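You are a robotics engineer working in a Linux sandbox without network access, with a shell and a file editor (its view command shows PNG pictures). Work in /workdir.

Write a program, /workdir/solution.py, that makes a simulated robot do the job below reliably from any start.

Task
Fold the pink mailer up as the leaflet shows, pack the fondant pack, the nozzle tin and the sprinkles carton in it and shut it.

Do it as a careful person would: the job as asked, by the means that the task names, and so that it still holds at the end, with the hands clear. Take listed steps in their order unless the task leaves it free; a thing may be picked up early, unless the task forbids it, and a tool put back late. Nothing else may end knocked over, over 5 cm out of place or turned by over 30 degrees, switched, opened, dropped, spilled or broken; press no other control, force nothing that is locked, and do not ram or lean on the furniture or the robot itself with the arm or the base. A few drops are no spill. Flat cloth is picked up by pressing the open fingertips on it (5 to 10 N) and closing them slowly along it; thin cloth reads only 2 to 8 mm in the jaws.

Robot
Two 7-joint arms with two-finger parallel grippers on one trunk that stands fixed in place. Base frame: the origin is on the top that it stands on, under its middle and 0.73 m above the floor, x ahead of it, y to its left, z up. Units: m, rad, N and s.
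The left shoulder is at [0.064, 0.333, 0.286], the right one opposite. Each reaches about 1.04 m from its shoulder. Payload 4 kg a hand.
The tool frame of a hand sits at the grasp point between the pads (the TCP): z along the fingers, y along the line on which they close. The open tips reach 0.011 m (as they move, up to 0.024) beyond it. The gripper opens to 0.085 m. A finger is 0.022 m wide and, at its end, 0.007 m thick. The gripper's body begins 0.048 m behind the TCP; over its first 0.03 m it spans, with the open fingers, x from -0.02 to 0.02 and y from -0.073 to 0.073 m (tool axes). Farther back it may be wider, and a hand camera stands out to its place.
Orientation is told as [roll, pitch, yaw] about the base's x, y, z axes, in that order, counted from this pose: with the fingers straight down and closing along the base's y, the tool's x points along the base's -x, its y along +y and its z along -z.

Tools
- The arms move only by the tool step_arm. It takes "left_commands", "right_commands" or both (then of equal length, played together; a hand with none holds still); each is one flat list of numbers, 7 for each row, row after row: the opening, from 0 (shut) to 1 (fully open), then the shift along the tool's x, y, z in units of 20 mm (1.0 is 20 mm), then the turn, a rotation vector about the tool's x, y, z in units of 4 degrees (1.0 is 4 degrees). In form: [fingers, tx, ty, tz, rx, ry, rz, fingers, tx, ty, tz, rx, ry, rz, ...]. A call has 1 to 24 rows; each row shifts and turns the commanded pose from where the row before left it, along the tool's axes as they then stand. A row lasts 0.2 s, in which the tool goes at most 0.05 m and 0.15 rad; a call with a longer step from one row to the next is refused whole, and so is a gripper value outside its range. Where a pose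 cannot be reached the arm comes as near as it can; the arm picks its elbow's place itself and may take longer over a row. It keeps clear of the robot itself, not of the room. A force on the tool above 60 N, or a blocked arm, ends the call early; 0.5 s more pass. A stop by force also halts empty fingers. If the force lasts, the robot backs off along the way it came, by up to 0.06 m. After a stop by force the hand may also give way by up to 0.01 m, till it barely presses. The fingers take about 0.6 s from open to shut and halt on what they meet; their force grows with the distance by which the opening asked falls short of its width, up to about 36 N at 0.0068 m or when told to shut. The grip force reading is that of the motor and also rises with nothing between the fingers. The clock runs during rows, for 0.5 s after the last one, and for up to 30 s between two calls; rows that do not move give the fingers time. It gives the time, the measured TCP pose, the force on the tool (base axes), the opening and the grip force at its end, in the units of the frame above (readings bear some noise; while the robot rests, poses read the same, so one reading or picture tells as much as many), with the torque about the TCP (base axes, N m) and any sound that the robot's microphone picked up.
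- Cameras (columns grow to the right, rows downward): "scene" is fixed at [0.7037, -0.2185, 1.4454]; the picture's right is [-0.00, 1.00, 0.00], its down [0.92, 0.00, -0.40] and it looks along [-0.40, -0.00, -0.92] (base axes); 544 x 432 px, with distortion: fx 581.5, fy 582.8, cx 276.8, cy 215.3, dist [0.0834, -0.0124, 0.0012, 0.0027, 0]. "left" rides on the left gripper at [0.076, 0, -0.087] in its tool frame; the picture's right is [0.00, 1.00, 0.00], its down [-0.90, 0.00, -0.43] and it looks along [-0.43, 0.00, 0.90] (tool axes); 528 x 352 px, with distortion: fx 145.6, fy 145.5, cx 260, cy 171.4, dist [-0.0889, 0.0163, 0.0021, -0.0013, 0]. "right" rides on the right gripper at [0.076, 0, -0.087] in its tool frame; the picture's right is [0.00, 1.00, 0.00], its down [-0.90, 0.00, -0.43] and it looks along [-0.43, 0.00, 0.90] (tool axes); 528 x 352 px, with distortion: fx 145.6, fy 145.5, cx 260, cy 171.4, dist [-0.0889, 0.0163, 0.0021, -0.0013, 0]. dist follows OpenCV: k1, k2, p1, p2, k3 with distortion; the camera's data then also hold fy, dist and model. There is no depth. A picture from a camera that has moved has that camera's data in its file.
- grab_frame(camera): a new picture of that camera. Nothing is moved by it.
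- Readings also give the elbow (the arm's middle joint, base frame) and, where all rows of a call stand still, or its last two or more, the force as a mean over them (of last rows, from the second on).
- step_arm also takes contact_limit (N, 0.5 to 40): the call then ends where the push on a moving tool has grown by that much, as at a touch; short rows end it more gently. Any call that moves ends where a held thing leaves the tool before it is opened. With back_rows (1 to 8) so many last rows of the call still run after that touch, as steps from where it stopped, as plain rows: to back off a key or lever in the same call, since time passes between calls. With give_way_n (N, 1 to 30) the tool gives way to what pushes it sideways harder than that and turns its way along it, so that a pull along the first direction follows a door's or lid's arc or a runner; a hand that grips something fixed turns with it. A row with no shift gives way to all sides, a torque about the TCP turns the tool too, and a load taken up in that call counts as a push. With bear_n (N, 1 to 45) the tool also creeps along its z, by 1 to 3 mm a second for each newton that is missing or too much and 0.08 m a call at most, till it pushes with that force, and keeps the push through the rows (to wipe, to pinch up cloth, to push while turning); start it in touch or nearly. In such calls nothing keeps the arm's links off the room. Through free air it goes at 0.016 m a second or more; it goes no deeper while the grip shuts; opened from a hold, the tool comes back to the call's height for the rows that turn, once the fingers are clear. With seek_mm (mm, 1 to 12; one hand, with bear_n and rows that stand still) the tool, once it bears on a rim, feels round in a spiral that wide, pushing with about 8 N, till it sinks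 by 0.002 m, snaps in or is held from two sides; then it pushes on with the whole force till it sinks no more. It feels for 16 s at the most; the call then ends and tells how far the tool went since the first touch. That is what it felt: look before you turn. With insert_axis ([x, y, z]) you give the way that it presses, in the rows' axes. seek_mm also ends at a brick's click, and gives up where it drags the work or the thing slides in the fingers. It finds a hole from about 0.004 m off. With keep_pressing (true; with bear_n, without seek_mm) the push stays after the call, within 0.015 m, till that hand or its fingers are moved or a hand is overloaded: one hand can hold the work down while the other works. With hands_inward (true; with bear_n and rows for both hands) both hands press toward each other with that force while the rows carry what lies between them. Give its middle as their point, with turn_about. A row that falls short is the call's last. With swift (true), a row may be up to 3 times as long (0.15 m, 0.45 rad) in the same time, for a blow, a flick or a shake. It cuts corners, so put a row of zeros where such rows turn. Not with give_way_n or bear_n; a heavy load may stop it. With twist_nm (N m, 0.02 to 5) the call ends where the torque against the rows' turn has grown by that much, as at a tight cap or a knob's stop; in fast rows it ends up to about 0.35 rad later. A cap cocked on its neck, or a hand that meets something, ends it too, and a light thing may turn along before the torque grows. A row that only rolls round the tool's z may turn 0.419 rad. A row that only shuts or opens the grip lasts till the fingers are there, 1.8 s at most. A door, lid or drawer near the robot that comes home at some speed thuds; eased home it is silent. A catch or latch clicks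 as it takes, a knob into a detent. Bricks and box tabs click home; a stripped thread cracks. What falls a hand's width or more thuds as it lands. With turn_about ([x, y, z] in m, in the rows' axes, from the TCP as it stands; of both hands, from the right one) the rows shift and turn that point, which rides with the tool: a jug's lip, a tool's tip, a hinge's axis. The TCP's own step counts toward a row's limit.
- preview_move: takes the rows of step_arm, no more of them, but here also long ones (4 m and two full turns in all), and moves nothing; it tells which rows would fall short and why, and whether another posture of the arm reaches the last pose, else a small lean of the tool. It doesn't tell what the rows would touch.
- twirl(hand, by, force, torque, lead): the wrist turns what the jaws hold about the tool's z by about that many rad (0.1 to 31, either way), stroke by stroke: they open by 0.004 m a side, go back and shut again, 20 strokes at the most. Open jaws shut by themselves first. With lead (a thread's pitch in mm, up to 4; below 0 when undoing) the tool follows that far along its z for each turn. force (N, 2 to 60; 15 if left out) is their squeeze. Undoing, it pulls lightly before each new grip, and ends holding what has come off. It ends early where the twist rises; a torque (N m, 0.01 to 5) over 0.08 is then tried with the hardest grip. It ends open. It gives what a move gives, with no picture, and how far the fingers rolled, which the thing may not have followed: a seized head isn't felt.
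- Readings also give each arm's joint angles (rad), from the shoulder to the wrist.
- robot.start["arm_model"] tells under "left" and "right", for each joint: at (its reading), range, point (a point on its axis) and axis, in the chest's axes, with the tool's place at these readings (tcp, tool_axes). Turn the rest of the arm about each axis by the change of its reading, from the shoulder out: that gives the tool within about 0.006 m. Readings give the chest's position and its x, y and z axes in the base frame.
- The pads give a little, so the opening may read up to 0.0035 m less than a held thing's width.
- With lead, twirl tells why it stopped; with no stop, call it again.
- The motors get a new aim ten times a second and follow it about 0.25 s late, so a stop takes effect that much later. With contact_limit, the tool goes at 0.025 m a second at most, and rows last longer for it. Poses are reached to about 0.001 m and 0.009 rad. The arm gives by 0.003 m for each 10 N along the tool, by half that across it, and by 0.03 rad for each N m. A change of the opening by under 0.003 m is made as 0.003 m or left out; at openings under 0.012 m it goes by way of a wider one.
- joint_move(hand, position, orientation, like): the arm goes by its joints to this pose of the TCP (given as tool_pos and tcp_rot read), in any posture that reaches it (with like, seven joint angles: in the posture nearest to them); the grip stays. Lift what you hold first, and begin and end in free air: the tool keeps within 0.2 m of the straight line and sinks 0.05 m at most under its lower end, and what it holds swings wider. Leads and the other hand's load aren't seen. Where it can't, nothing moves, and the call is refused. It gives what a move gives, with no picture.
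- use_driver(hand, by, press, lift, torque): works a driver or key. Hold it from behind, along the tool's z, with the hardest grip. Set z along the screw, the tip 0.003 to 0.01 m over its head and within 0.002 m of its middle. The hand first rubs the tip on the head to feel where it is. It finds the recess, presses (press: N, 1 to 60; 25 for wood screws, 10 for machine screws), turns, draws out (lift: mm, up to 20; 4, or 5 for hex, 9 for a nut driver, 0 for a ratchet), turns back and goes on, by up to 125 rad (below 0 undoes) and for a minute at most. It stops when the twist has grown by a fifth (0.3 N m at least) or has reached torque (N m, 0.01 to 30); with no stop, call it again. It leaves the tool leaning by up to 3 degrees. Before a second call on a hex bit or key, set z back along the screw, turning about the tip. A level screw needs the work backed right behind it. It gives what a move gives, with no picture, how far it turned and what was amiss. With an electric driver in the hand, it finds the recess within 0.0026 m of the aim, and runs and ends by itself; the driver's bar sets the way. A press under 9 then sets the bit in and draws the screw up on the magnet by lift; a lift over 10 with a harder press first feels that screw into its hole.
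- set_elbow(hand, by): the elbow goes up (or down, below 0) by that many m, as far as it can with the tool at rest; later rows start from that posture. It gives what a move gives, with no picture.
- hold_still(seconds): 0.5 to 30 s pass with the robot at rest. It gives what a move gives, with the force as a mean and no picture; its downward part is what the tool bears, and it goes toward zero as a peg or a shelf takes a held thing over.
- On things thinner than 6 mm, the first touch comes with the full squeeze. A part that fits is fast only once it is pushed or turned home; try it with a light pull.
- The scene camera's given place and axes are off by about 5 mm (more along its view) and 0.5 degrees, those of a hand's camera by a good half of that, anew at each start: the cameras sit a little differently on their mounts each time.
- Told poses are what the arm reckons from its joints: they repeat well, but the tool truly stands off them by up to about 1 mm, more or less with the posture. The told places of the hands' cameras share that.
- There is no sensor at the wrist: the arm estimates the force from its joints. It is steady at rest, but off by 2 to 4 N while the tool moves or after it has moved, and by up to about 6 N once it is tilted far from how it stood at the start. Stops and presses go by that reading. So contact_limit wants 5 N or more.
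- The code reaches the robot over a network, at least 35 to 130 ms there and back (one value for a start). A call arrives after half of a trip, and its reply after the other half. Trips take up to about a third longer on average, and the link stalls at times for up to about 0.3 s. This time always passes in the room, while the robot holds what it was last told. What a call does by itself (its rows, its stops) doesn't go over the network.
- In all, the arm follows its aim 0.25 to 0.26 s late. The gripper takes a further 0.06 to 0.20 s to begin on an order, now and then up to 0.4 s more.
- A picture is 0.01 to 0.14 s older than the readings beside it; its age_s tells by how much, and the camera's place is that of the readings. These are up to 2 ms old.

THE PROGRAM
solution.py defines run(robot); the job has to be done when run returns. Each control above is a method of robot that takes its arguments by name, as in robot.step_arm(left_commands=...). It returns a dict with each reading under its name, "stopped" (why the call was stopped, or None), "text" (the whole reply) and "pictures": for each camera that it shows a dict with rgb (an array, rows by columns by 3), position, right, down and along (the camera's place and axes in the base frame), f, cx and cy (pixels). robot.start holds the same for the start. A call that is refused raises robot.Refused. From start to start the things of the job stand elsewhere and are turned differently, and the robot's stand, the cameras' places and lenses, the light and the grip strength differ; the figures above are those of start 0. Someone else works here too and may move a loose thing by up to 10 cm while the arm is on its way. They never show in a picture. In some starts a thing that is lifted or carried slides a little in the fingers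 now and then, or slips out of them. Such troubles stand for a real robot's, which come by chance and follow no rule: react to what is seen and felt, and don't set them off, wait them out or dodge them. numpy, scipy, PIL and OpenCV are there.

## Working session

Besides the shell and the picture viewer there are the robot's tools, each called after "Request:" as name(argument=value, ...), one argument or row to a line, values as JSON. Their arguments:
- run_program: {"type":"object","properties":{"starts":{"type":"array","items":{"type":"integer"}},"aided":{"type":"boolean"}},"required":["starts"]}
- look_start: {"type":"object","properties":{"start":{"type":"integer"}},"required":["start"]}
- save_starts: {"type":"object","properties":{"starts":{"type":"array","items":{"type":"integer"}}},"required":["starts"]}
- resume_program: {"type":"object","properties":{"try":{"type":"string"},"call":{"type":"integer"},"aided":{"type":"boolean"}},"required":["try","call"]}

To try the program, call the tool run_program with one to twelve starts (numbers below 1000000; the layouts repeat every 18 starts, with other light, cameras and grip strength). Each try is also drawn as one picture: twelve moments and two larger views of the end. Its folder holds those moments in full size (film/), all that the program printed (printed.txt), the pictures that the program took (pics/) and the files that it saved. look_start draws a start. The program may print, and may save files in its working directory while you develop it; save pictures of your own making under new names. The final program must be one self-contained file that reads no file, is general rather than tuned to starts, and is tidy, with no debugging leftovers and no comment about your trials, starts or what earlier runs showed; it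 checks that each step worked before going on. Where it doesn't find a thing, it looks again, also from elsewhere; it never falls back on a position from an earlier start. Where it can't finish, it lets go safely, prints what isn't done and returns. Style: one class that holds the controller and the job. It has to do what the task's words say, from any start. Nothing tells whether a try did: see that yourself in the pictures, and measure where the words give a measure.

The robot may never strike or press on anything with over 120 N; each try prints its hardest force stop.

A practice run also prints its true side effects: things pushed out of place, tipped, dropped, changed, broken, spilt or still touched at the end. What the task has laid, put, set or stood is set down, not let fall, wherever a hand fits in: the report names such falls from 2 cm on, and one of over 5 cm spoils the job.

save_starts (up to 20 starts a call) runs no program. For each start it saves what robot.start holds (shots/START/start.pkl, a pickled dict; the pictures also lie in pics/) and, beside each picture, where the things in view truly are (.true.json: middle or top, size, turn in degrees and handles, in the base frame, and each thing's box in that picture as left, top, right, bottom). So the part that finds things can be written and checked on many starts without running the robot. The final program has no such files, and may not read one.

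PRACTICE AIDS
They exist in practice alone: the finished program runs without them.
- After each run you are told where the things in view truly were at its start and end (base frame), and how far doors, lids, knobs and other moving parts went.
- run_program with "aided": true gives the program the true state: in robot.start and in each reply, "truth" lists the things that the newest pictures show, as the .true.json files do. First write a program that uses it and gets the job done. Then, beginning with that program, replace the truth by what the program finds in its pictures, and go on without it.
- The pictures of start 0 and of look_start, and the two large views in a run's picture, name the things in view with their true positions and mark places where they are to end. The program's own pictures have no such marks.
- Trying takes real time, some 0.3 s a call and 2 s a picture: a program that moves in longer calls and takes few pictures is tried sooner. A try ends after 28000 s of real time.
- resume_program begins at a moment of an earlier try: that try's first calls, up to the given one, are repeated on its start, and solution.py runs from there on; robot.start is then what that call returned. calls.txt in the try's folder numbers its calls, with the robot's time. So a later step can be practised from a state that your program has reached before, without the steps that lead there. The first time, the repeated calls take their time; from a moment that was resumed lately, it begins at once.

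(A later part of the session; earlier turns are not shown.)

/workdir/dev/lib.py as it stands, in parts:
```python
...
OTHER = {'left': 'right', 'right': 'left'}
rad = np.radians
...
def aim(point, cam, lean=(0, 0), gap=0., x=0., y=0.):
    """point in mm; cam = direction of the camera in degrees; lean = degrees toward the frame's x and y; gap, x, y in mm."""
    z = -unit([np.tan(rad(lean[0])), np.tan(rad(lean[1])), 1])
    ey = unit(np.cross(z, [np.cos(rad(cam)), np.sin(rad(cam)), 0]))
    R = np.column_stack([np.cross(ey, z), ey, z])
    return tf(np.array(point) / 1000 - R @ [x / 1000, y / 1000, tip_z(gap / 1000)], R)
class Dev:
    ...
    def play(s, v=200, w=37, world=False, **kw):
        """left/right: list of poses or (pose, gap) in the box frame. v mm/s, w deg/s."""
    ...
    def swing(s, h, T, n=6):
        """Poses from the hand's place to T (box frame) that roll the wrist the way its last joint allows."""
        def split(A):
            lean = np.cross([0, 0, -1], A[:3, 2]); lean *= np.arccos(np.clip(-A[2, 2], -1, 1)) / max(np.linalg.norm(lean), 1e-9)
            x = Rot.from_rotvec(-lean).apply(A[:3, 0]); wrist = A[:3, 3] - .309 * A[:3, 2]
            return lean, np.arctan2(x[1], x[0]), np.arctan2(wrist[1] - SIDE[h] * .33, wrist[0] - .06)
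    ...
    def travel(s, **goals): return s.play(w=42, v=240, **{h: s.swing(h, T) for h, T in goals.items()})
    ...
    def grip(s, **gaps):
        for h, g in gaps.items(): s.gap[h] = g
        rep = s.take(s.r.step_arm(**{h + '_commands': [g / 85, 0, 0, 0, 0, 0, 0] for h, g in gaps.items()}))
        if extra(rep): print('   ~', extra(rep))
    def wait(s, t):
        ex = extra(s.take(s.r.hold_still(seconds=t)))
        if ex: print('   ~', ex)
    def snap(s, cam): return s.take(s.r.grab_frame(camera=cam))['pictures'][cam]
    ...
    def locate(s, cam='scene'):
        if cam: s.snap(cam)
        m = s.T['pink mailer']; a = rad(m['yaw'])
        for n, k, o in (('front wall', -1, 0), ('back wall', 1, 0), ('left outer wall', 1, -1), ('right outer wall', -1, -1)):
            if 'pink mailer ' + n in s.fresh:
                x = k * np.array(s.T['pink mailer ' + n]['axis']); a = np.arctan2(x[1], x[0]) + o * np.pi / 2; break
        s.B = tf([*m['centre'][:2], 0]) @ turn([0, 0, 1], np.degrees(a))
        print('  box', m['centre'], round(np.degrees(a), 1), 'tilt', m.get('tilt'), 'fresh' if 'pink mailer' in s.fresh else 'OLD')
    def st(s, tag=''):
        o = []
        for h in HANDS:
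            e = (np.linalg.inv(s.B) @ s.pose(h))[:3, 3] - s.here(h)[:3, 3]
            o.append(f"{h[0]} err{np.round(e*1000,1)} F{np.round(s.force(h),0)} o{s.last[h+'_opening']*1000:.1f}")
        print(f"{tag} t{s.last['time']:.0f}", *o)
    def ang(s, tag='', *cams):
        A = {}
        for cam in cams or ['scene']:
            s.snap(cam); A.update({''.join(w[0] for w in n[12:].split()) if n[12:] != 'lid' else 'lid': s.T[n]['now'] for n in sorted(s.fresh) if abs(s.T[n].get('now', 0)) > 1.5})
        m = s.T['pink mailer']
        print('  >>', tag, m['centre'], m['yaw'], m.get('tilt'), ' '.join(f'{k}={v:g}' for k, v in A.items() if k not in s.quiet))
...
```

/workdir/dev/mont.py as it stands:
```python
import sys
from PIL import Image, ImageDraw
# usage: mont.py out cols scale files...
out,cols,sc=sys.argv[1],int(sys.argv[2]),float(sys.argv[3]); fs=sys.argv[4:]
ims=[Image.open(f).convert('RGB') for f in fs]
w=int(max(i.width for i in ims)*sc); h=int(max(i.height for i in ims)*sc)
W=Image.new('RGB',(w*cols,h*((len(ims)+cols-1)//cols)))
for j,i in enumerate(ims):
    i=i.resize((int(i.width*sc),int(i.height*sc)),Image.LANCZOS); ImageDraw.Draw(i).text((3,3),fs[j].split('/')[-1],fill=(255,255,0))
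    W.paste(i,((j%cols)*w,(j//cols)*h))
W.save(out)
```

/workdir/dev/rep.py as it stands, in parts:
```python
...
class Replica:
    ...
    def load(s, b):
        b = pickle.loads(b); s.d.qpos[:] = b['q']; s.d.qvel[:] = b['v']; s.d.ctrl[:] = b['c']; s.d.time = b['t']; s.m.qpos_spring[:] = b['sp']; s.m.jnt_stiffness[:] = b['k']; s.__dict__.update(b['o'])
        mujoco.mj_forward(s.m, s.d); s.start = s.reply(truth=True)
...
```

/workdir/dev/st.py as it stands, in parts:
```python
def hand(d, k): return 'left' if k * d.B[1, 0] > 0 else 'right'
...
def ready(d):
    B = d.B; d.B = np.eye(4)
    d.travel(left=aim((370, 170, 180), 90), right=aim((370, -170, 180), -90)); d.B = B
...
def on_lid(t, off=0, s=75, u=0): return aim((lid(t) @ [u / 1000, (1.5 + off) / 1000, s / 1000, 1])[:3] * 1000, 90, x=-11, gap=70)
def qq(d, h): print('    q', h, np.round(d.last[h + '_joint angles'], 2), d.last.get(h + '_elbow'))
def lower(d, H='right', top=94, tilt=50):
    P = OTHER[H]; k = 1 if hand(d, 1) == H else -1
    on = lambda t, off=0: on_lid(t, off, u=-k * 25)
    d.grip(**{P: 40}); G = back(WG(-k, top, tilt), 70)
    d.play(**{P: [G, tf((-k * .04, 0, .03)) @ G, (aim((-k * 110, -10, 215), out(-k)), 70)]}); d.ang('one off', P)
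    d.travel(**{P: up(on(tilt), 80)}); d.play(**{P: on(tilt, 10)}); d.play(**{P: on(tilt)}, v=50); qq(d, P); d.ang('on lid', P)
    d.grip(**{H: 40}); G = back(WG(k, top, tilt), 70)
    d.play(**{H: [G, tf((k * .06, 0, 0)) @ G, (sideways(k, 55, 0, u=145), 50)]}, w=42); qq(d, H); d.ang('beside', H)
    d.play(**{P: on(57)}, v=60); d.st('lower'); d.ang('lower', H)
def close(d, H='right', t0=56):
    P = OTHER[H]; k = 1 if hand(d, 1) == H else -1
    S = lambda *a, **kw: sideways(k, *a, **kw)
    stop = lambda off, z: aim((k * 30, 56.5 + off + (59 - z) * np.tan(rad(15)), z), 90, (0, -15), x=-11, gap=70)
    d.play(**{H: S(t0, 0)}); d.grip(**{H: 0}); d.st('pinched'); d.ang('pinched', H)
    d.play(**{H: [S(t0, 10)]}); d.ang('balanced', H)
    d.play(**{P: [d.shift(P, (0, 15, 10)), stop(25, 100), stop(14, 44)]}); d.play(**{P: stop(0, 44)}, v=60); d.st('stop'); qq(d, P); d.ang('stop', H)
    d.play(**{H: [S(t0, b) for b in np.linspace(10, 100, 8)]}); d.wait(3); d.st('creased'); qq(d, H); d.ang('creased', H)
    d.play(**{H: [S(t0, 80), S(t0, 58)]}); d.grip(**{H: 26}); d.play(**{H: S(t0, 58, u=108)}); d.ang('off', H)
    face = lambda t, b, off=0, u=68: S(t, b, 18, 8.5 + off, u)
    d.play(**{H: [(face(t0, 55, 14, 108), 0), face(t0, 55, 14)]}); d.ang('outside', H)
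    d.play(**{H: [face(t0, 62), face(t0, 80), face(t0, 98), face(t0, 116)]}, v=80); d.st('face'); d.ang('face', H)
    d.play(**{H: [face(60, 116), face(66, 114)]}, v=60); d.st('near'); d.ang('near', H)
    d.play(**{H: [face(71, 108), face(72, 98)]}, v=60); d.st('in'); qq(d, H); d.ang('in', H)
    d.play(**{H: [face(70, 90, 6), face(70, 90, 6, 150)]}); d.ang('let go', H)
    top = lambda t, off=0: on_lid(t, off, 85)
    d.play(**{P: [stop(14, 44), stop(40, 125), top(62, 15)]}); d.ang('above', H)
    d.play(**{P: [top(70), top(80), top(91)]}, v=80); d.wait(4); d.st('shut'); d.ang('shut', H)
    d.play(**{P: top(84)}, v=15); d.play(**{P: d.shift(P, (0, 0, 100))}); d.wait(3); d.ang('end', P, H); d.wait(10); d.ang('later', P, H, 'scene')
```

View /workdir/v/a.png

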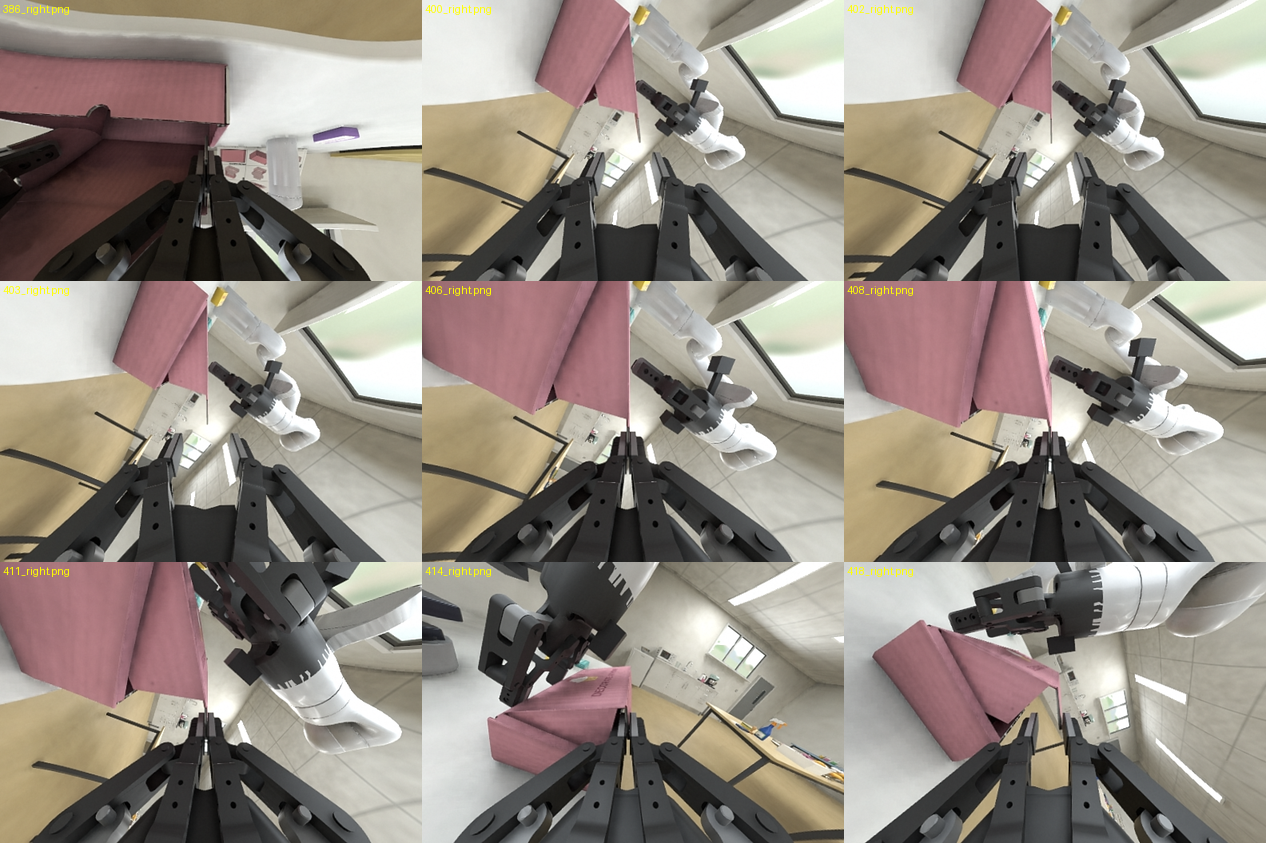

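```bash
cd /workdir; python3 - <<'E'
s=open('/workdir/dev/st.py').read()
s=s.replace("""    d.play(**{P: on(57)}, v=60); d.st('lower'); d.ang('lower', H)
""","""    settle(d, H)
def settle(d, H):
    P = OTHER[H]; k = 1 if hand(d, 1) == H else -1
    on = lambda t, off=0: on_lid(t, off, u=-k * 25)
    d.play(**{P: [on(62), on(70), on(78)]}, v=80); d.wait(3); d.st('lower'); d.ang('lower', H)
    d.play(**{P: [on(t) for t in (68, 58, 50)]}, v=60); d.play(**{P: on(46, 15)}); d.ang('risen', H)
""")
a=s.index("    d.play(**{H: S(t0, 0)}); d.grip"); b=s.index("    face = lambda t, b, off=0, u=68")
s=s[:a]+"""    d.play(**{P: [stop(25, 110), stop(14, 44)]}); d.play(**{P: stop(0, 44)}, v=60); d.st('stop'); qq(d, P); d.ang('stop', H)
    d.play(**{H: S(t0, 0)}); d.grip(**{H: 0}); d.st('pinched'); d.ang('pinched', H)
    d.play(**{H: [S(t0, b) for b in np.linspace(0, 90, 8)]}); d.wait(3); d.st('creased'); qq(d, H); d.ang('creased', H)
    d.play(**{H: [S(t0, 70), S(t0, 50)]}); d.grip(**{H: 40}); d.ang('open', H); d.play(**{H: S(t0, 50, u=108)}); d.ang('off', H)
"""+s[b:]
s=s.replace("[(face(t0, 55, 14, 108), 0), face(t0, 55, 14)]","[face(t0, 48, 16, 108), (face(t0, 48, 16, 108), 0)] + [face(t0, 48, 16, 108)] * 2 + [face(t0, 48, 16)]").replace("[face(t0, 62), face(t0, 80),","[face(t0, 56), face(t0, 68), face(t0, 82),")
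open('/workdir/dev/st.py','w').write(s)
E
cat > dev/e35.py <<'E'
def run(robot):
    d = Dev(robot); d.quiet = 'lbe lfe liw low rbe rfe riw row lwt rwt fw bw'.split()
    d.gap = dict(left=70, right=50)
    d.locate('right'); settle(d, 'right'); d.locate('right'); close(d)
E
cat dev/lib.py dev/st.py dev/e35.py > solution.py
```

```text
(no output)
```

Request:
resume_program(
  try="039_start8",
  call=341,
  aided=true,
)

```text
start 8: the program ran to its end; ended at 479 s after 46 calls; force stops 0; side effects: none; picture: runs/040_start8/film.png
truly, at the start (base frame, m): pink mailer middle [0.166, -0.06, 0.002], turned 81.0 degrees; fondant pack middle [0.187, -0.383, 0.012], turned 0.0 degrees; pink mailer inside top [0.162, -0.059, 0.003], turned 81.0 degrees; nozzle tin middle [0.157, 0.322, 0.011], turned 93.0 degrees; sprinkles carton middle [0.091, 0.226, 0.013], turned 119.0 degrees; pink mailer right front ear middle [0.269, 0.049, 0.002], turned to -0.0 degrees (shut 90.0, open 0.0); pink mailer left front ear middle [0.228, -0.197, 0.002], turned to -0.0 degrees (shut 90.0, open 0.0); pink mailer right inner wall middle [0.198, 0.134, 0.002], turned to 0.0 degrees (shut 90.0, open 0.0); pink mailer right wall top middle [0.193, 0.103, 0.002], turned to 0.0 degrees (shut 90.0, open 0.0); pink mailer front wall middle [0.25, -0.074, 0.002], turned to 0.0 degrees (shut 90.0, open 0.0); pink mailer right outer wall middle [0.188, 0.071, 0.002], turned to -0.0 degrees (shut 90.0, open 0.0); pink mailer left outer wall middle [0.144, -0.191, 0.002], turned to -0.0 degrees (shut 90.0, open 0.0); pink mailer left wall top middle [0.139, -0.222, 0.002], turned to 0.0 degrees (shut 90.0, open 0.0); pink mailer left inner wall middle [0.134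, -0.254, 0.002], turned to 0.0 degrees (shut 90.0, open 0.0); pink mailer right back ear middle [0.103, 0.077, 0.002], turned to 0.0 degrees (shut 90.0, open 0.0)
truly, at the end (base frame, m): fondant pack middle [0.187, -0.383, 0.012], turned 0.0 degrees; nozzle tin middle [0.157, 0.322, 0.011], turned 93.0 degrees; sprinkles carton middle [0.091, 0.226, 0.013], turned 119.0 degrees; pink mailer left wall top middle [0.284, -0.082, 0.06], turned to 78.5 degrees (shut 90.0, open 0.0); pink mailer left outer wall middle [0.284, -0.085, 0.031], turned to 89.6 degrees (shut 90.0, open 0.0); pink mailer left inner wall middle [0.284, -0.078, 0.032], turned to 100.7 degrees (shut 90.0, open 0.0); pink mailer left lid wing middle [0.284, -0.074, 0.037], turned to 88.8 degrees (shut 90.0, open 0.0); pink mailer lid middle [0.285, 0.018, 0.058], turned to 90.0 degrees (shut 90.0, open 0.0); pink mailer tuck flap middle [0.34, 0.017, 0.032], turned to 89.6 degrees (shut 90.0, open 0.0); pink mailer front wall middle [0.343, 0.017, 0.03], turned to 89.2 degrees (shut 90.0, open 0.0); pink mailer right wall top middle [0.288, 0.118, 0.06], turned to 76.3 degrees (shut 90.0, open 0.0); pink mailer back wall middle [0.23, 0.019, 0.031], turned to 91.2 degrees (shut 90.0, open 0.0); pink mailer right inner wall middle [0.288, 0.114, 0.033], turned to 102.9 degrees (shut 90.0, open 0.0); pink mailer right outer wall middle [0.288, 0.121, 0.031], turned to 89.7 degrees (shut 90.0, open 0.0)
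truly, parts that move: pink mailer right front ear turns from 90 (shut) to 0 (open) degrees: -0 at the start, -0 to -0 on the way, -0 at the end; pink mailer left front ear turns from 90 (shut) to 0 (open) degrees: -0 at the start, -0 to 89.5 on the way, 89.5 at the end; pink mailer right inner wall turns from 90 (shut) to 0 (open) degrees: 0 at the start, 0 to 102.9 on the way, 102.9 at the end; pink mailer right wall top turns from 90 (shut) to 0 (open) degrees: 0 at the start, 0 to 76.6 on the way, 76.3 at the end; pink mailer front wall turns from 90 (shut) to 0 (open) degrees: 0 at the start, 0 to 90.3 on the way, 89.2 at the end; pink mailer right outer wall turns from 90 (shut) to 0 (open) degrees: -0 at the start, -0 to 89.7 on the way, 89.7 at the end; pink mailer left outer wall turns from 90 (shut) to 0 (open) degrees: -0 at the start, -0 to 89.6 on the way, 89.6 at the end; pink mailer left wall top turns from 90 (shut) to 0 (open) degrees: 0 at the start, 0 to 78.8 on the way, 78.5 at the end
  box [0.281, 0.018, 0.002] 90.0 tilt 0 fresh
lower t423 l err[-0.8 -0.7  0.4] F[-1. -2.  4.] o70.4 r err[ 0.2 -0.1  0.2] F[ 1. -1.  1.] o50.0
  >> lower [0.282, 0.018, 0.002] 90.0 0 llw=88.6 lid=76.4 rlw=88.6
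  >> risen [0.283, 0.018, 0.002] 90.0 0 llw=88 lid=54.6 rlw=88
  box [0.283, 0.018, 0.002] 90.0 tilt 0 fresh
stop t428 l err[ 0.3 -0.3 -0.1] F[-1.  1. -2.] o70.0 r err[ 0.2 -0.1  0.2] F[ 1. -1.  1.] o50.0
    q left [ 0.54  0.74 -0.63  1.93  0.26  0.73  1.87] [0.3029, 0.1921, 0.6002]
  >> stop [0.284, 0.018, 0.002] 90.0 0 llw=88 lid=54.6 rlw=88
pinched t431 l err[ 0.1 -0.  -0.4] F[-1.  1. -2.] o70.0 r err[-0.1  0.2  0.2] F[-0. -1.  2.] o3.1
  >> pinched [0.284, 0.018, 0.002] 90.0 0 llw=88 lid=54.4 rlw=88
creased t438 l err[ 0.7  0.8 -0.7] F[-1.  3. -2.] o69.7 r err[-0.6 -0.5  0.4] F[-0. -3.  2.] o3.1
    q right [-0.16  1.34  0.04  2.23 -1.4   1.54 -2.12] [0.463, -0.3999, 0.3839]
  >> creased [0.283, 0.019, 0.002] 90.0 1 llw=88 lid=55.4 rlw=88 tf=88.1
  >> open [0.284, 0.019, 0.002] 90.0 0 llw=88 lid=54.9 rlw=88 tf=49.2
  >> off [0.284, 0.019, 0.002] 90.0 0 llw=88 lid=54.9 rlw=88 tf=49.2
  >> outside [0.284, 0.019, 0.002] 90.0 0 llw=88 lid=54.9 rlw=88 tf=49.2
face t448 l err[0.7 3.5 0. ] F[-1.  6.  1.] o70.0 r err[-0.9 -3.4  0.8] F[-1. -8.  3.] o0.0
  >> face [0.282, 0.019, 0.002] 89.0 1 llw=88.1 lid=57.9 rlw=88.1 tf=111.7
near t449 l err[0.8 2.8 0. ] F[-1.  5.  1.] o70.0 r err[-1.2 -3.2  1.1] F[ 0. -5.  4.] o0.0
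  >> near [0.281, 0.019, 0.002] 89.0 0 llw=88.3 lid=65.9 rlw=88.3 tf=110.9
in t451 l err[0.5 2.  0.1] F[-1.  4.  1.] o70.0 r err[-0.7 -1.7  0.8] F[ 1. -4.  4.] o0.0
    q right [-0.12  1.38  0.08  2.17 -1.41  1.58 -2.56] [0.4689, -0.3858, 0.3671]
  >> in [0.282, 0.019, 0.002] 89.0 0 llw=88.4 lid=70.9 rlw=88.4 tf=103.2
  >> let go [0.285, 0.018, 0.002] 89.0 0 llw=88.4 lid=70.8 rlw=88.4 tf=102.9
  >> above [0.285, 0.018, 0.002] 89.0 0 llw=88.4 lid=70.8 rlw=88.4 tf=102.9
shut t461 l err[-0.5 -0.3  0.6] F[-2. -1.  3.] o70.4 r err[0.5 0.6 0.4] F[ 1. -0.  2.] o0.0
  >> shut [0.286, 0.018, 0.002] 89.0 0 llw=88.8 lid=89.9 rlw=88.8 tf=89.7
  >> end [0.286, 0.018, 0.002] 89.0 0 llw=88.8 lid=90 tf=89.6
  >> later [0.286, 0.018, 0.002] 89.0 0 llw=88.8 lid=90 tf=89.6
```

```bash
cd /workdir
python3 - <<'E'
import json,glob,numpy as np
for s in range(18):
    T={}
    for f in glob.glob(f'shots/{s}/pics/*.true.json'):
        j=json.load(open(f))
        for t in (j if isinstance(j,list) else j['things']): T[t['name']]=t
    o=[]
    for n in ('pink mailer','fondant pack','nozzle tin','sprinkles carton'):
        t=T.get(n); o.append(f"({t['centre'][0]:.3f},{t['centre'][1]:+.3f},{t['yaw']:5.0f})" if t else 'hidden'.ljust(20))
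    print(s,*o, sorted(n for n in T if not n.startswith('pink') and n not in('fondant pack','nozzle tin','sprinkles carton') and 'goal' not in n))
E
python3 dev/mont.py v/a.png 5 0.56 $(for i in $(seq 0 17); do echo shots/$i/pics/000_scene.png; done)
```

```text
0 (0.159,-0.081,   68) (0.109,-0.622, -168) (0.305,+0.212,   64) hidden               []
1 (0.180,-0.076,  121) (0.189,-0.457,  -60) (0.237,+0.309,  133) (0.215,+0.180,  107) []
2 (0.237,-0.083,   91) (0.224,-0.478,   23) (0.321,+0.142, -121) (0.111,+0.137, -138) []
3 (0.179,-0.123,  102) (0.156,-0.602,  102) (0.275,+0.118,  114) (0.036,+0.175,   50) []
4 (0.198,-0.139,   90) (0.220,-0.449, -144) (0.185,+0.181, -123) (0.206,+0.336, -178) []
5 (0.169,+0.113,  -80) (0.000,+0.550, -140) (0.107,-0.192,  125) (0.282,-0.186,   33) ['leaflet']
6 (0.184,+0.091,  -82) (0.296,+0.324,   84) (0.014,-0.106,  -70) (0.142,-0.210,   62) ['leaflet']
7 (0.271,-0.071,   91) (0.239,-0.417,   -7) (0.232,+0.281,   65) (0.003,+0.222,  -18) []
8 (0.166,-0.060,   81) (0.187,-0.383,    0) (0.157,+0.322,   93) (0.091,+0.226,  119) []
9 (0.166,+0.118, -104) (0.042,+0.567,   30) (0.009,-0.092, -161) (0.372,-0.106,  168) ['leaflet']
10 (0.195,+0.157,  -79) (0.107,+0.545, -101) (0.130,-0.185, -176) (0.070,-0.095,   60) ['leaflet']
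11 (0.260,-0.159,   78) (0.279,-0.536,   56) (0.233,+0.140, -134) (0.056,+0.107, -152) []
12 (0.223,-0.234,   77) (0.175,-0.571,  173) (0.267,+0.231,  113) (0.112,+0.065, -130) []
13 (0.206,-0.144,   60) (0.231,-0.525,  -44) (0.278,+0.151,  -20) (0.098,+0.193,  162) []
14 (0.242,-0.063,   74) (0.194,-0.414,   39) (0.212,+0.267,  -98) (-0.002,+0.147,  -27) []
15 (0.172,-0.134,   80) (0.253,-0.387, -146) (0.128,+0.203,  -65) (0.231,+0.184,   69) []
16 (0.206,-0.105,  100) (0.231,-0.495,   49) (0.033,+0.204,  -58) (0.288,+0.183,   27) []
17 (0.253,-0.153,   80) (0.082,-0.568,  -22) hidden               (0.089,+0.131,   -6) []
```

View /workdir/v/a.png

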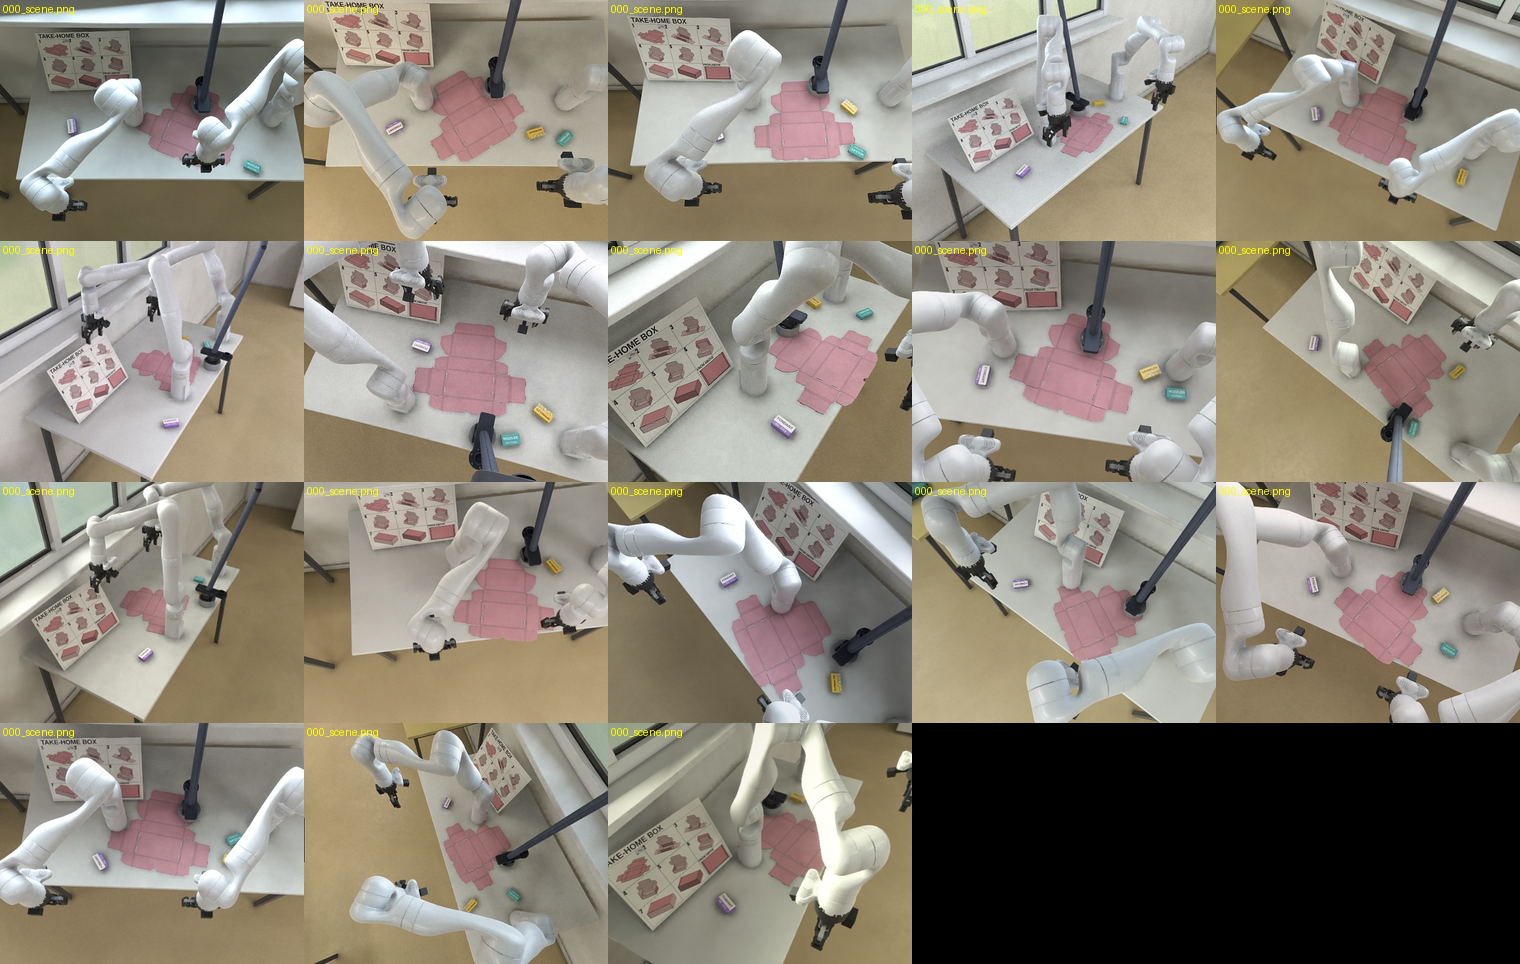

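```bash
cd /workdir; python3 - <<'E'
import json,glob,numpy as np,cv2
rows={n:[] for n in ('fondant pack','nozzle tin','sprinkles carton')}
for s in range(18):
    for f in glob.glob(f'shots/{s}/pics/*.true.json'):
        j=json.load(open(f)); im=cv2.imread(f.replace('.true.json','.png'))
        for t in (j if isinstance(j,list) else j['things']):
            if t['name'] in rows and 'box' in t:
                l,tp,r,b=t['box']; rows[t['name']].append(((r-l)*(b-tp),im,t['box'],s))
print(t)
out=[]
for n,L in rows.items():
    L.sort(key=lambda x:-x[0]); R=[]
    for a,im,(l,t,r,b),s in L[:20:2]:
        cx,cy=(l+r)//2,(t+b)//2; P=cv2.copyMakeBorder(im,40,40,40,40,0); c=P[cy+40-28:cy+40+28,cx+40-28:cx+40+28]
        R.append(cv2.resize(c,(150,150),interpolation=cv2.INTER_CUBIC))
    out.append(np.hstack(R))
cv2.imwrite('v/a.png',np.vstack(out))
E
cat shots/8/pics/000_left.json; ls runs/040_start8/ runs/040_start8/pics | head -20
```

```text
{'name': 'pink mailer right back ear', 'centre': [0.192, -0.015, 0.002], 'handles': [[0.199, 0.003, 0.002]], 'moves': 'turns', 'axis': [0.98, -0.18, 0.0], 'pivot': [0.186, -0.04, 0.002], 'now': 0.0, 'shut_open': [90.0, 0.0]}
{"position": [0.3637, 0.1342, 0.3766], "right": [0.0017, 1.0, 0.0003], "down": [0.9033, -0.0016, 0.4289], "along": [0.4289, -0.0005, -0.9033], "f": 145.6, "cx": 260.0, "cy": 171.4, "fy": 145.5, "dist": [-0.0889, 0.0163, 0.0021, -0.0013, 0], "model": "radial", "age_s": 0.038}runs/040_start8/:
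calls.txt
film
film.png
pics
printed.txt
solution.py

runs/040_start8/pics:
401_right.json
401_right.png
402_right.json
402_right.png
405_right.json
405_right.png
408_right.json
408_right.png
409_right.json
409_right.png
412_right.jsonTraceback (most recent call last):
  File "<stdin>", line 15, in <module>
cv2.error: OpenCV(4.12.0) /io/opencv/modules/imgproc/src/resize.cpp:4208: error: (-215:Assertion failed) !ssize.empty() in function 'resize'
```

View /workdir/v/a.png

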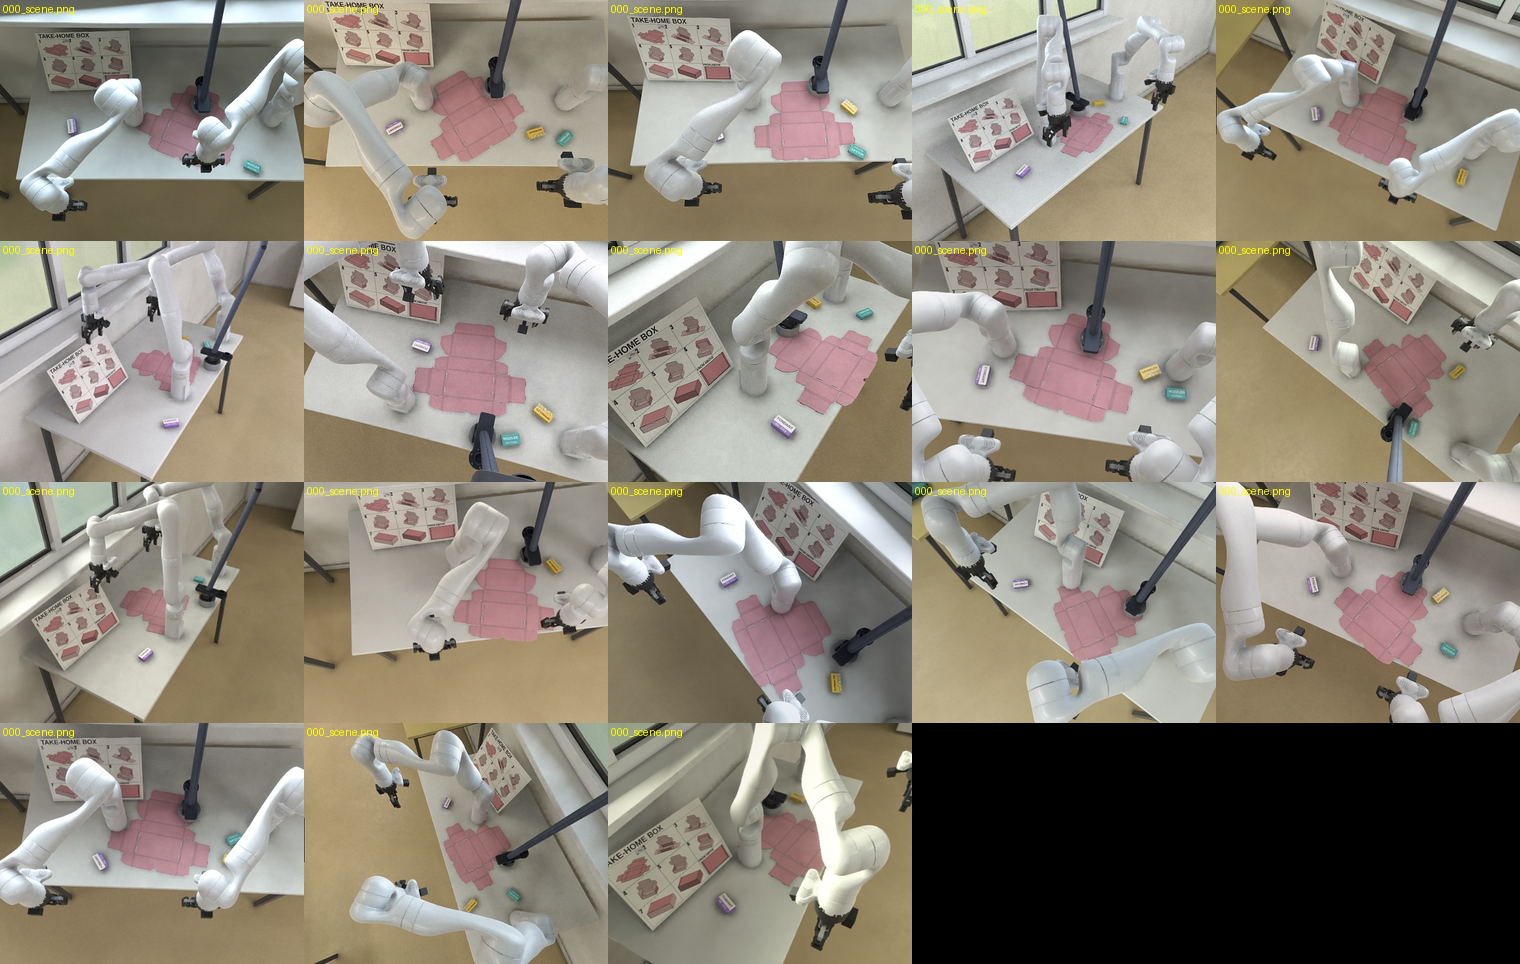

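```bash
cd /workdir; python3 - <<'E'
import json,glob,numpy as np,cv2
rows={n:[] for n in ('fondant pack','nozzle tin','sprinkles carton')}
for s in range(18):
    for f in glob.glob(f'shots/{s}/pics/*.true.json'):
        j=json.load(open(f)); im=cv2.imread(f.replace('.true.json','.png'))
        for t in (j if isinstance(j,list) else j['things']):
            if t['name'] in rows and 'box' in t:
                l,tp,r,b=t['box']
                if l>0 and tp>0 and r<im.shape[1] and b<im.shape[0]: rows[t['name']].append(((r-l)*(b-tp),im,t['box'],s)); last=t
print(last)
out=[]
for n,L in rows.items():
    L.sort(key=lambda x:-x[0]); R=[]
    for a,im,(l,t,r,b),s in L[:20:2]:
        cx,cy=(l+r)//2,(t+b)//2; P=cv2.copyMakeBorder(im,40,40,40,40,0); c=P[cy+40-28:cy+40+28,cx+40-28:cx+40+28]
        R.append(cv2.resize(c,(130,130),interpolation=cv2.INTER_CUBIC))
    out.append(np.hstack(R))
cv2.imwrite('v/b.png',np.vstack(out))
E
```

```text
{'name': 'sprinkles carton', 'centre': [0.089, 0.131, 0.013], 'size': [0.072, 0.038, 0.025], 'yaw': -6.0, 'tilt': 0, 'foot_top_z': [0.0, 0.025], 'box': [325, 124, 353, 145]}
```

View /workdir/v/b.png

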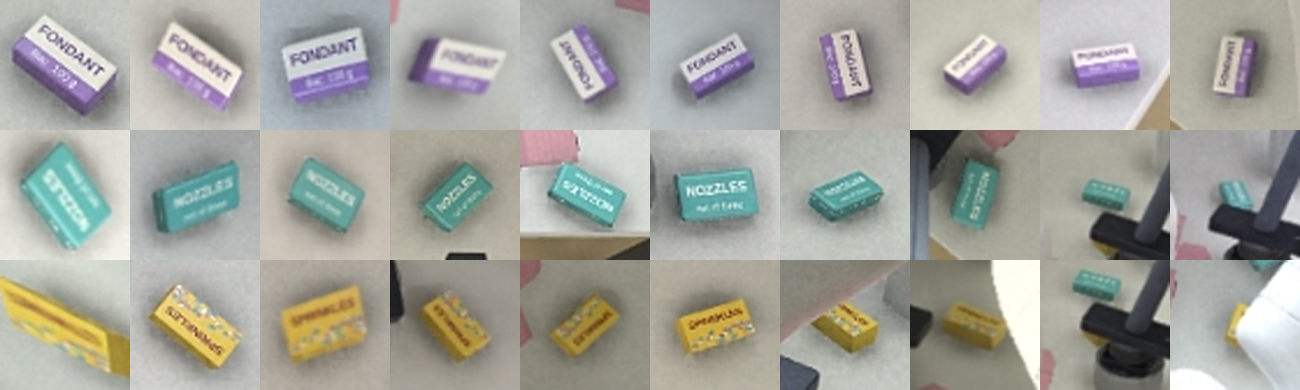

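```bash
cd /workdir; for i in 15 16 17 18 19 20 21 22; do echo "# e$i"; cat dev/e$i.py; done | cut -c1-220; grep -n "box\|>>" runs/020_start8/printed.txt | head -30 | cut -c1-150; cat > dev/e36.py <<'E'
def run(robot):
    d = Dev(robot); ready(d)
    def pv(h, Ts, tag):
        A = d.cmd[h]; rows = []
        for G in Ts:
            D = np.linalg.inv(A) @ G; A = G
            rows += [float(x) for x in (.7, *(D[:3, 3] / .02), *(Rot.from_matrix(D[:3, :3]).as_rotvec() / rad(4)))]
        t = time.time(); rep = robot.preview_move(**{h + '_commands': rows}); print(tag, {k: v for k, v in rep.items() if k not in ('truth', 'pictures')}, round(time.time() - t, 2))
    pv('left', d.swing('left', aim((250, 100, 100), 0)), 'free')
    pv('left', d.swing('left', aim((20, 20, 100), 0)), 'post')
    pv('left', d.swing('left', aim((100, 0, 100), 0)) + [aim((100, 0, 15), 0)], 'bracket')
    pv('left', d.swing('left', aim((150, 300, 100), 0)), 'base')
    pv('right', d.swing('right', aim((157, 322, 100), 0)), 'cross')
    d.travel(left=aim((400, 100, 250), 0), right=aim((300, -120, 200), -20))
    for c in ('left', 'right', 'scene'): d.snap(c)
    d.travel(right=aim((230, -130, 60), -30, (20, -5)))
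    d.snap('right')
E
cat dev/lib.py dev/st.py dev/e36.py > solution.py
```

```text
# e15
def run(robot):
    d = Dev(robot); d.locate('left')
    front(d); d.locate('left')
    ears(d, 1); d.locate('left')
    ears(d, -1); d.locate('left')
    if type(robot).__name__ == 'Replica': open('/workdir/v/s1.pkl', 'wb').write(robot.save())
# e16
def run(robot):
    if type(robot).__name__ == 'Replica': robot.load(open('/workdir/v/s1.pkl', 'rb').read())
    d = Dev(robot); d.locate('right')
    raise_back(d, -1); roll(d, 1); d.ang('end', 'scene')
# e17
def run(robot):
    d = Dev(robot); d.locate('scene'); ready(d)
    drag(d, (.30, 0))
    front(d); d.locate('left')
    place(d, 1, tf((.305, 0, 0)) @ turn([0, 0, 1], 90)); d.locate('left')
    ears(d, 1); d.locate('left')
    ears(d, -1); d.locate('right')
    raise_back(d, -1)
    for i in range(3): d.wait(5); d.st(); d.ang('hold', 'left')
    d.ang('end', 'scene')
# e18
def run(robot):
    robot.load(open('/workdir/v/s1.pkl', 'rb').read())
    d = Dev(robot); d.locate('right')
    raise_back(d, -1); open('/workdir/v/s1b.pkl', 'wb').write(robot.save())
# e19
def run(robot):
    d = Dev(robot); d.locate('right')
    for k in (-1, 1):
        H = hand(d, -k); G = holder(-k, 45, 8)
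        d.grip(**{H: 68, hand(d, k): 0}); d.travel(**{H: up(G, 70), hand(d, k): aim((k * 150, 0, 90), -90)}); d.play(**{H: up(G, 5)}); bear(d, H, G)
        inner(d, k); d.play(**{H: up(G, 80)})
    d.locate('right')
    raise_back(d, -1); roll(d, 1)
    d.grip(right=34); d.play(right=d.here('right') @ tf((0, 0, -.07))); d.ang('one side', 'right', 'left')
    roll(d, -1)
    d.grip(left=34, right=34); d.play(left=d.shift('left', (0, -20, 90)), right=d.shift('right', (0, -20, 90))); d.wait(3); d.ang('free', 'left', 'right', 'scene')
# e20
def run(robot):
    d = Dev(robot); d.locate('right')
    d.play(right=aim((-200, -90, 130), -90))
    place(d, 1, tf((.315, -.07, 0)) @ turn([0, 0, 1], 110)); d.locate('left')
    k = 1; P = 'left'
    def grasp(k, a0, a):
        c, s = np.cos(rad(a0)), np.sin(rad(a0))
        return turn([1, 0, 0], a - a0, (0, .0565, .0015)) @ aim((k * 100, 56.5 + 27 * c - 26 * s, 1.5 + 27 * s + 26 * c - 7), -90, (0, -3))
    G = grasp(k, 0, 0); d.grip(left=34); d.travel(left=up(G, 60)); d.play(left=G); d.grip(left=0)
    for a in (10, 20, 30, 40, 50):
        d.play(left=[up(grasp(k, 0, b), -1) for b in (a - 5, a)], w=25); d.st(a); print(d.last['left_wrist_torque'], d.last['left_gripper_force']); d.ang('', 'left')
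    d.ang('', 'scene')
# e21
def run(robot):
    if type(robot).__name__ == 'Replica':
        robot.load(open('/workdir/v/s1.pkl', 'rb').read())
    d = Dev(robot); d.locate('right')
    if type(robot).__name__ == 'Replica':
        ready(d); place(d, 1, tf((.315, -.07, 0)) @ turn([0, 0, 1], 110)); d.locate('left')
    raise_back(d, -1)
    if type(robot).__name__ == 'Replica': open('/workdir/v/s2.pkl', 'wb').write(robot.save())
    roll(d, 1); d.ang('end', 'scene')
    d.grip(right=34, left=34); d.play(right=d.here('right') @ tf((0, 0, -.07)), left=d.here('left') @ tf((0, 0, -.07))); d.wait(2); d.ang('one side', 'right', 'left')
# e22
def run(robot):
    if type(robot).__name__ == 'Replica': robot.load(open('/workdir/v/s2.pkl', 'rb').read())
    d = Dev(robot); d.locate('left'); d.gap['right'] = 0
    if type(robot).__name__ == 'Replica': d.cmd['right'] = tf(*robot.cmd['right'])
    lift_outer(d, 1); seat(d, 1)
1:  box [0.166, -0.06, 0.002] 80.8 tilt 0 fresh
4:  box [0.255, -0.028, 0.002] 82.5 tilt 0 fresh
7:  box [0.281, -0.014, 0.002] 83.1 tilt 0 fresh
10:  box [0.291, -0.009, 0.002] 83.7 tilt 0 fresh
12:  >> 44 [0.289, -0.007, 0.005] 84.0 3 bw=3 fw=32.7
14:  >> top [0.287, -0.008, 0.002] 84.0 0 fw=137.2 lfe=-5.1 rfe=-5.1
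16:  >> rest [0.287, -0.008, 0.002] 84.0 0 fw=78.2
17:  box [0.287, -0.008, 0.002] 84.2 tilt 0 fresh
19:  box [0.304, 0.0, 0.002] 90.0 tilt 0 fresh
20:  >> ear top [0.304, 0.0, 0.002] 90.0 0 fw=71.7 rfe=149.8
21:  >> ear rest [0.304, 0.0, 0.002] 90.0 0 fw=71.3 rfe=85.6
23:  >> 44 [0.304, 0.0, 0.002] 90.0 0 fw=71.3 rbe=36.6 rfe=85.6
24:  >> back ear top [0.304, -0.002, 0.002] 90.0 0 fw=71.3 rbe=151.5 rfe=85.6
25:  >> rest [0.304, -0.002, 0.002] 90.0 0 fw=71.3 rbe=86.9 rfe=85.6
27:  box [0.304, -0.002, 0.002] 90.6 tilt 0 fresh
28:  >> ear top [0.304, -0.002, 0.002] 90.0 0 fw=71.4 lfe=149.9 rbe=86.9 rfe=85.5
29:  >> ear rest [0.304, -0.002, 0.002] 90.0 0 fw=71.1 lfe=85.7 rbe=86.9 rfe=85.5
31:  >> 44 [0.303, -0.002, 0.002] 90.0 0 lbe=37.8 lfe=85.7 rbe=86.9 rfe=85.5
32:  >> back ear top [0.303, -0.001, 0.002] 90.0 0 fw=71.1 lbe=150.5 lfe=85.7 rbe=86.9 rfe=85.5
33:  >> rest [0.303, -0.001, 0.002] 90.0 0 fw=71.1 lbe=86.1 lfe=85.7 rbe=86.9 rfe=85.5
35:  box [0.303, -0.001, 0.002] 90.0 tilt 0 fresh
38:  >> raised [0.322, -0.001, 0.002] 97.0 0 bw=16.7 fw=92.4 lbe=90.5 lfe=85.6 rbe=86.8 rfe=85.5
39:  >> alone [0.341, 0.0, 0.017] 92.0 16 bw=30.1 fw=92.3 lbe=90.3 lfe=85.7 low=4.1 rbe=86.7 rfe=85.5
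41:  >> hold [0.342, 0.0, 0.017] 92.0 16 bw=30 fw=92.3 lbe=90.3 lfe=85.7 low=4.1 rbe=86.7 rfe=85.5
43:  >> hold [0.342, 0.0, 0.017] 92.0 16 bw=30 fw=92.3 lbe=90.3 lfe=85.7 low=4 rbe=86.7 rfe=85.4
45:  >> hold [0.342, 0.0, 0.017] 92.0 16 bw=29.9 fw=92.3 lbe=90.3 lfe=85.7 low=4 rbe=86.7 rfe=85.4
46:  >> end [0.342, 0.0, 0.017] 92.0 16 bw=29.9 fw=92.3 lbe=90.3 lfe=85.7 low=4 rbe=86.7 rfe=85.4
```

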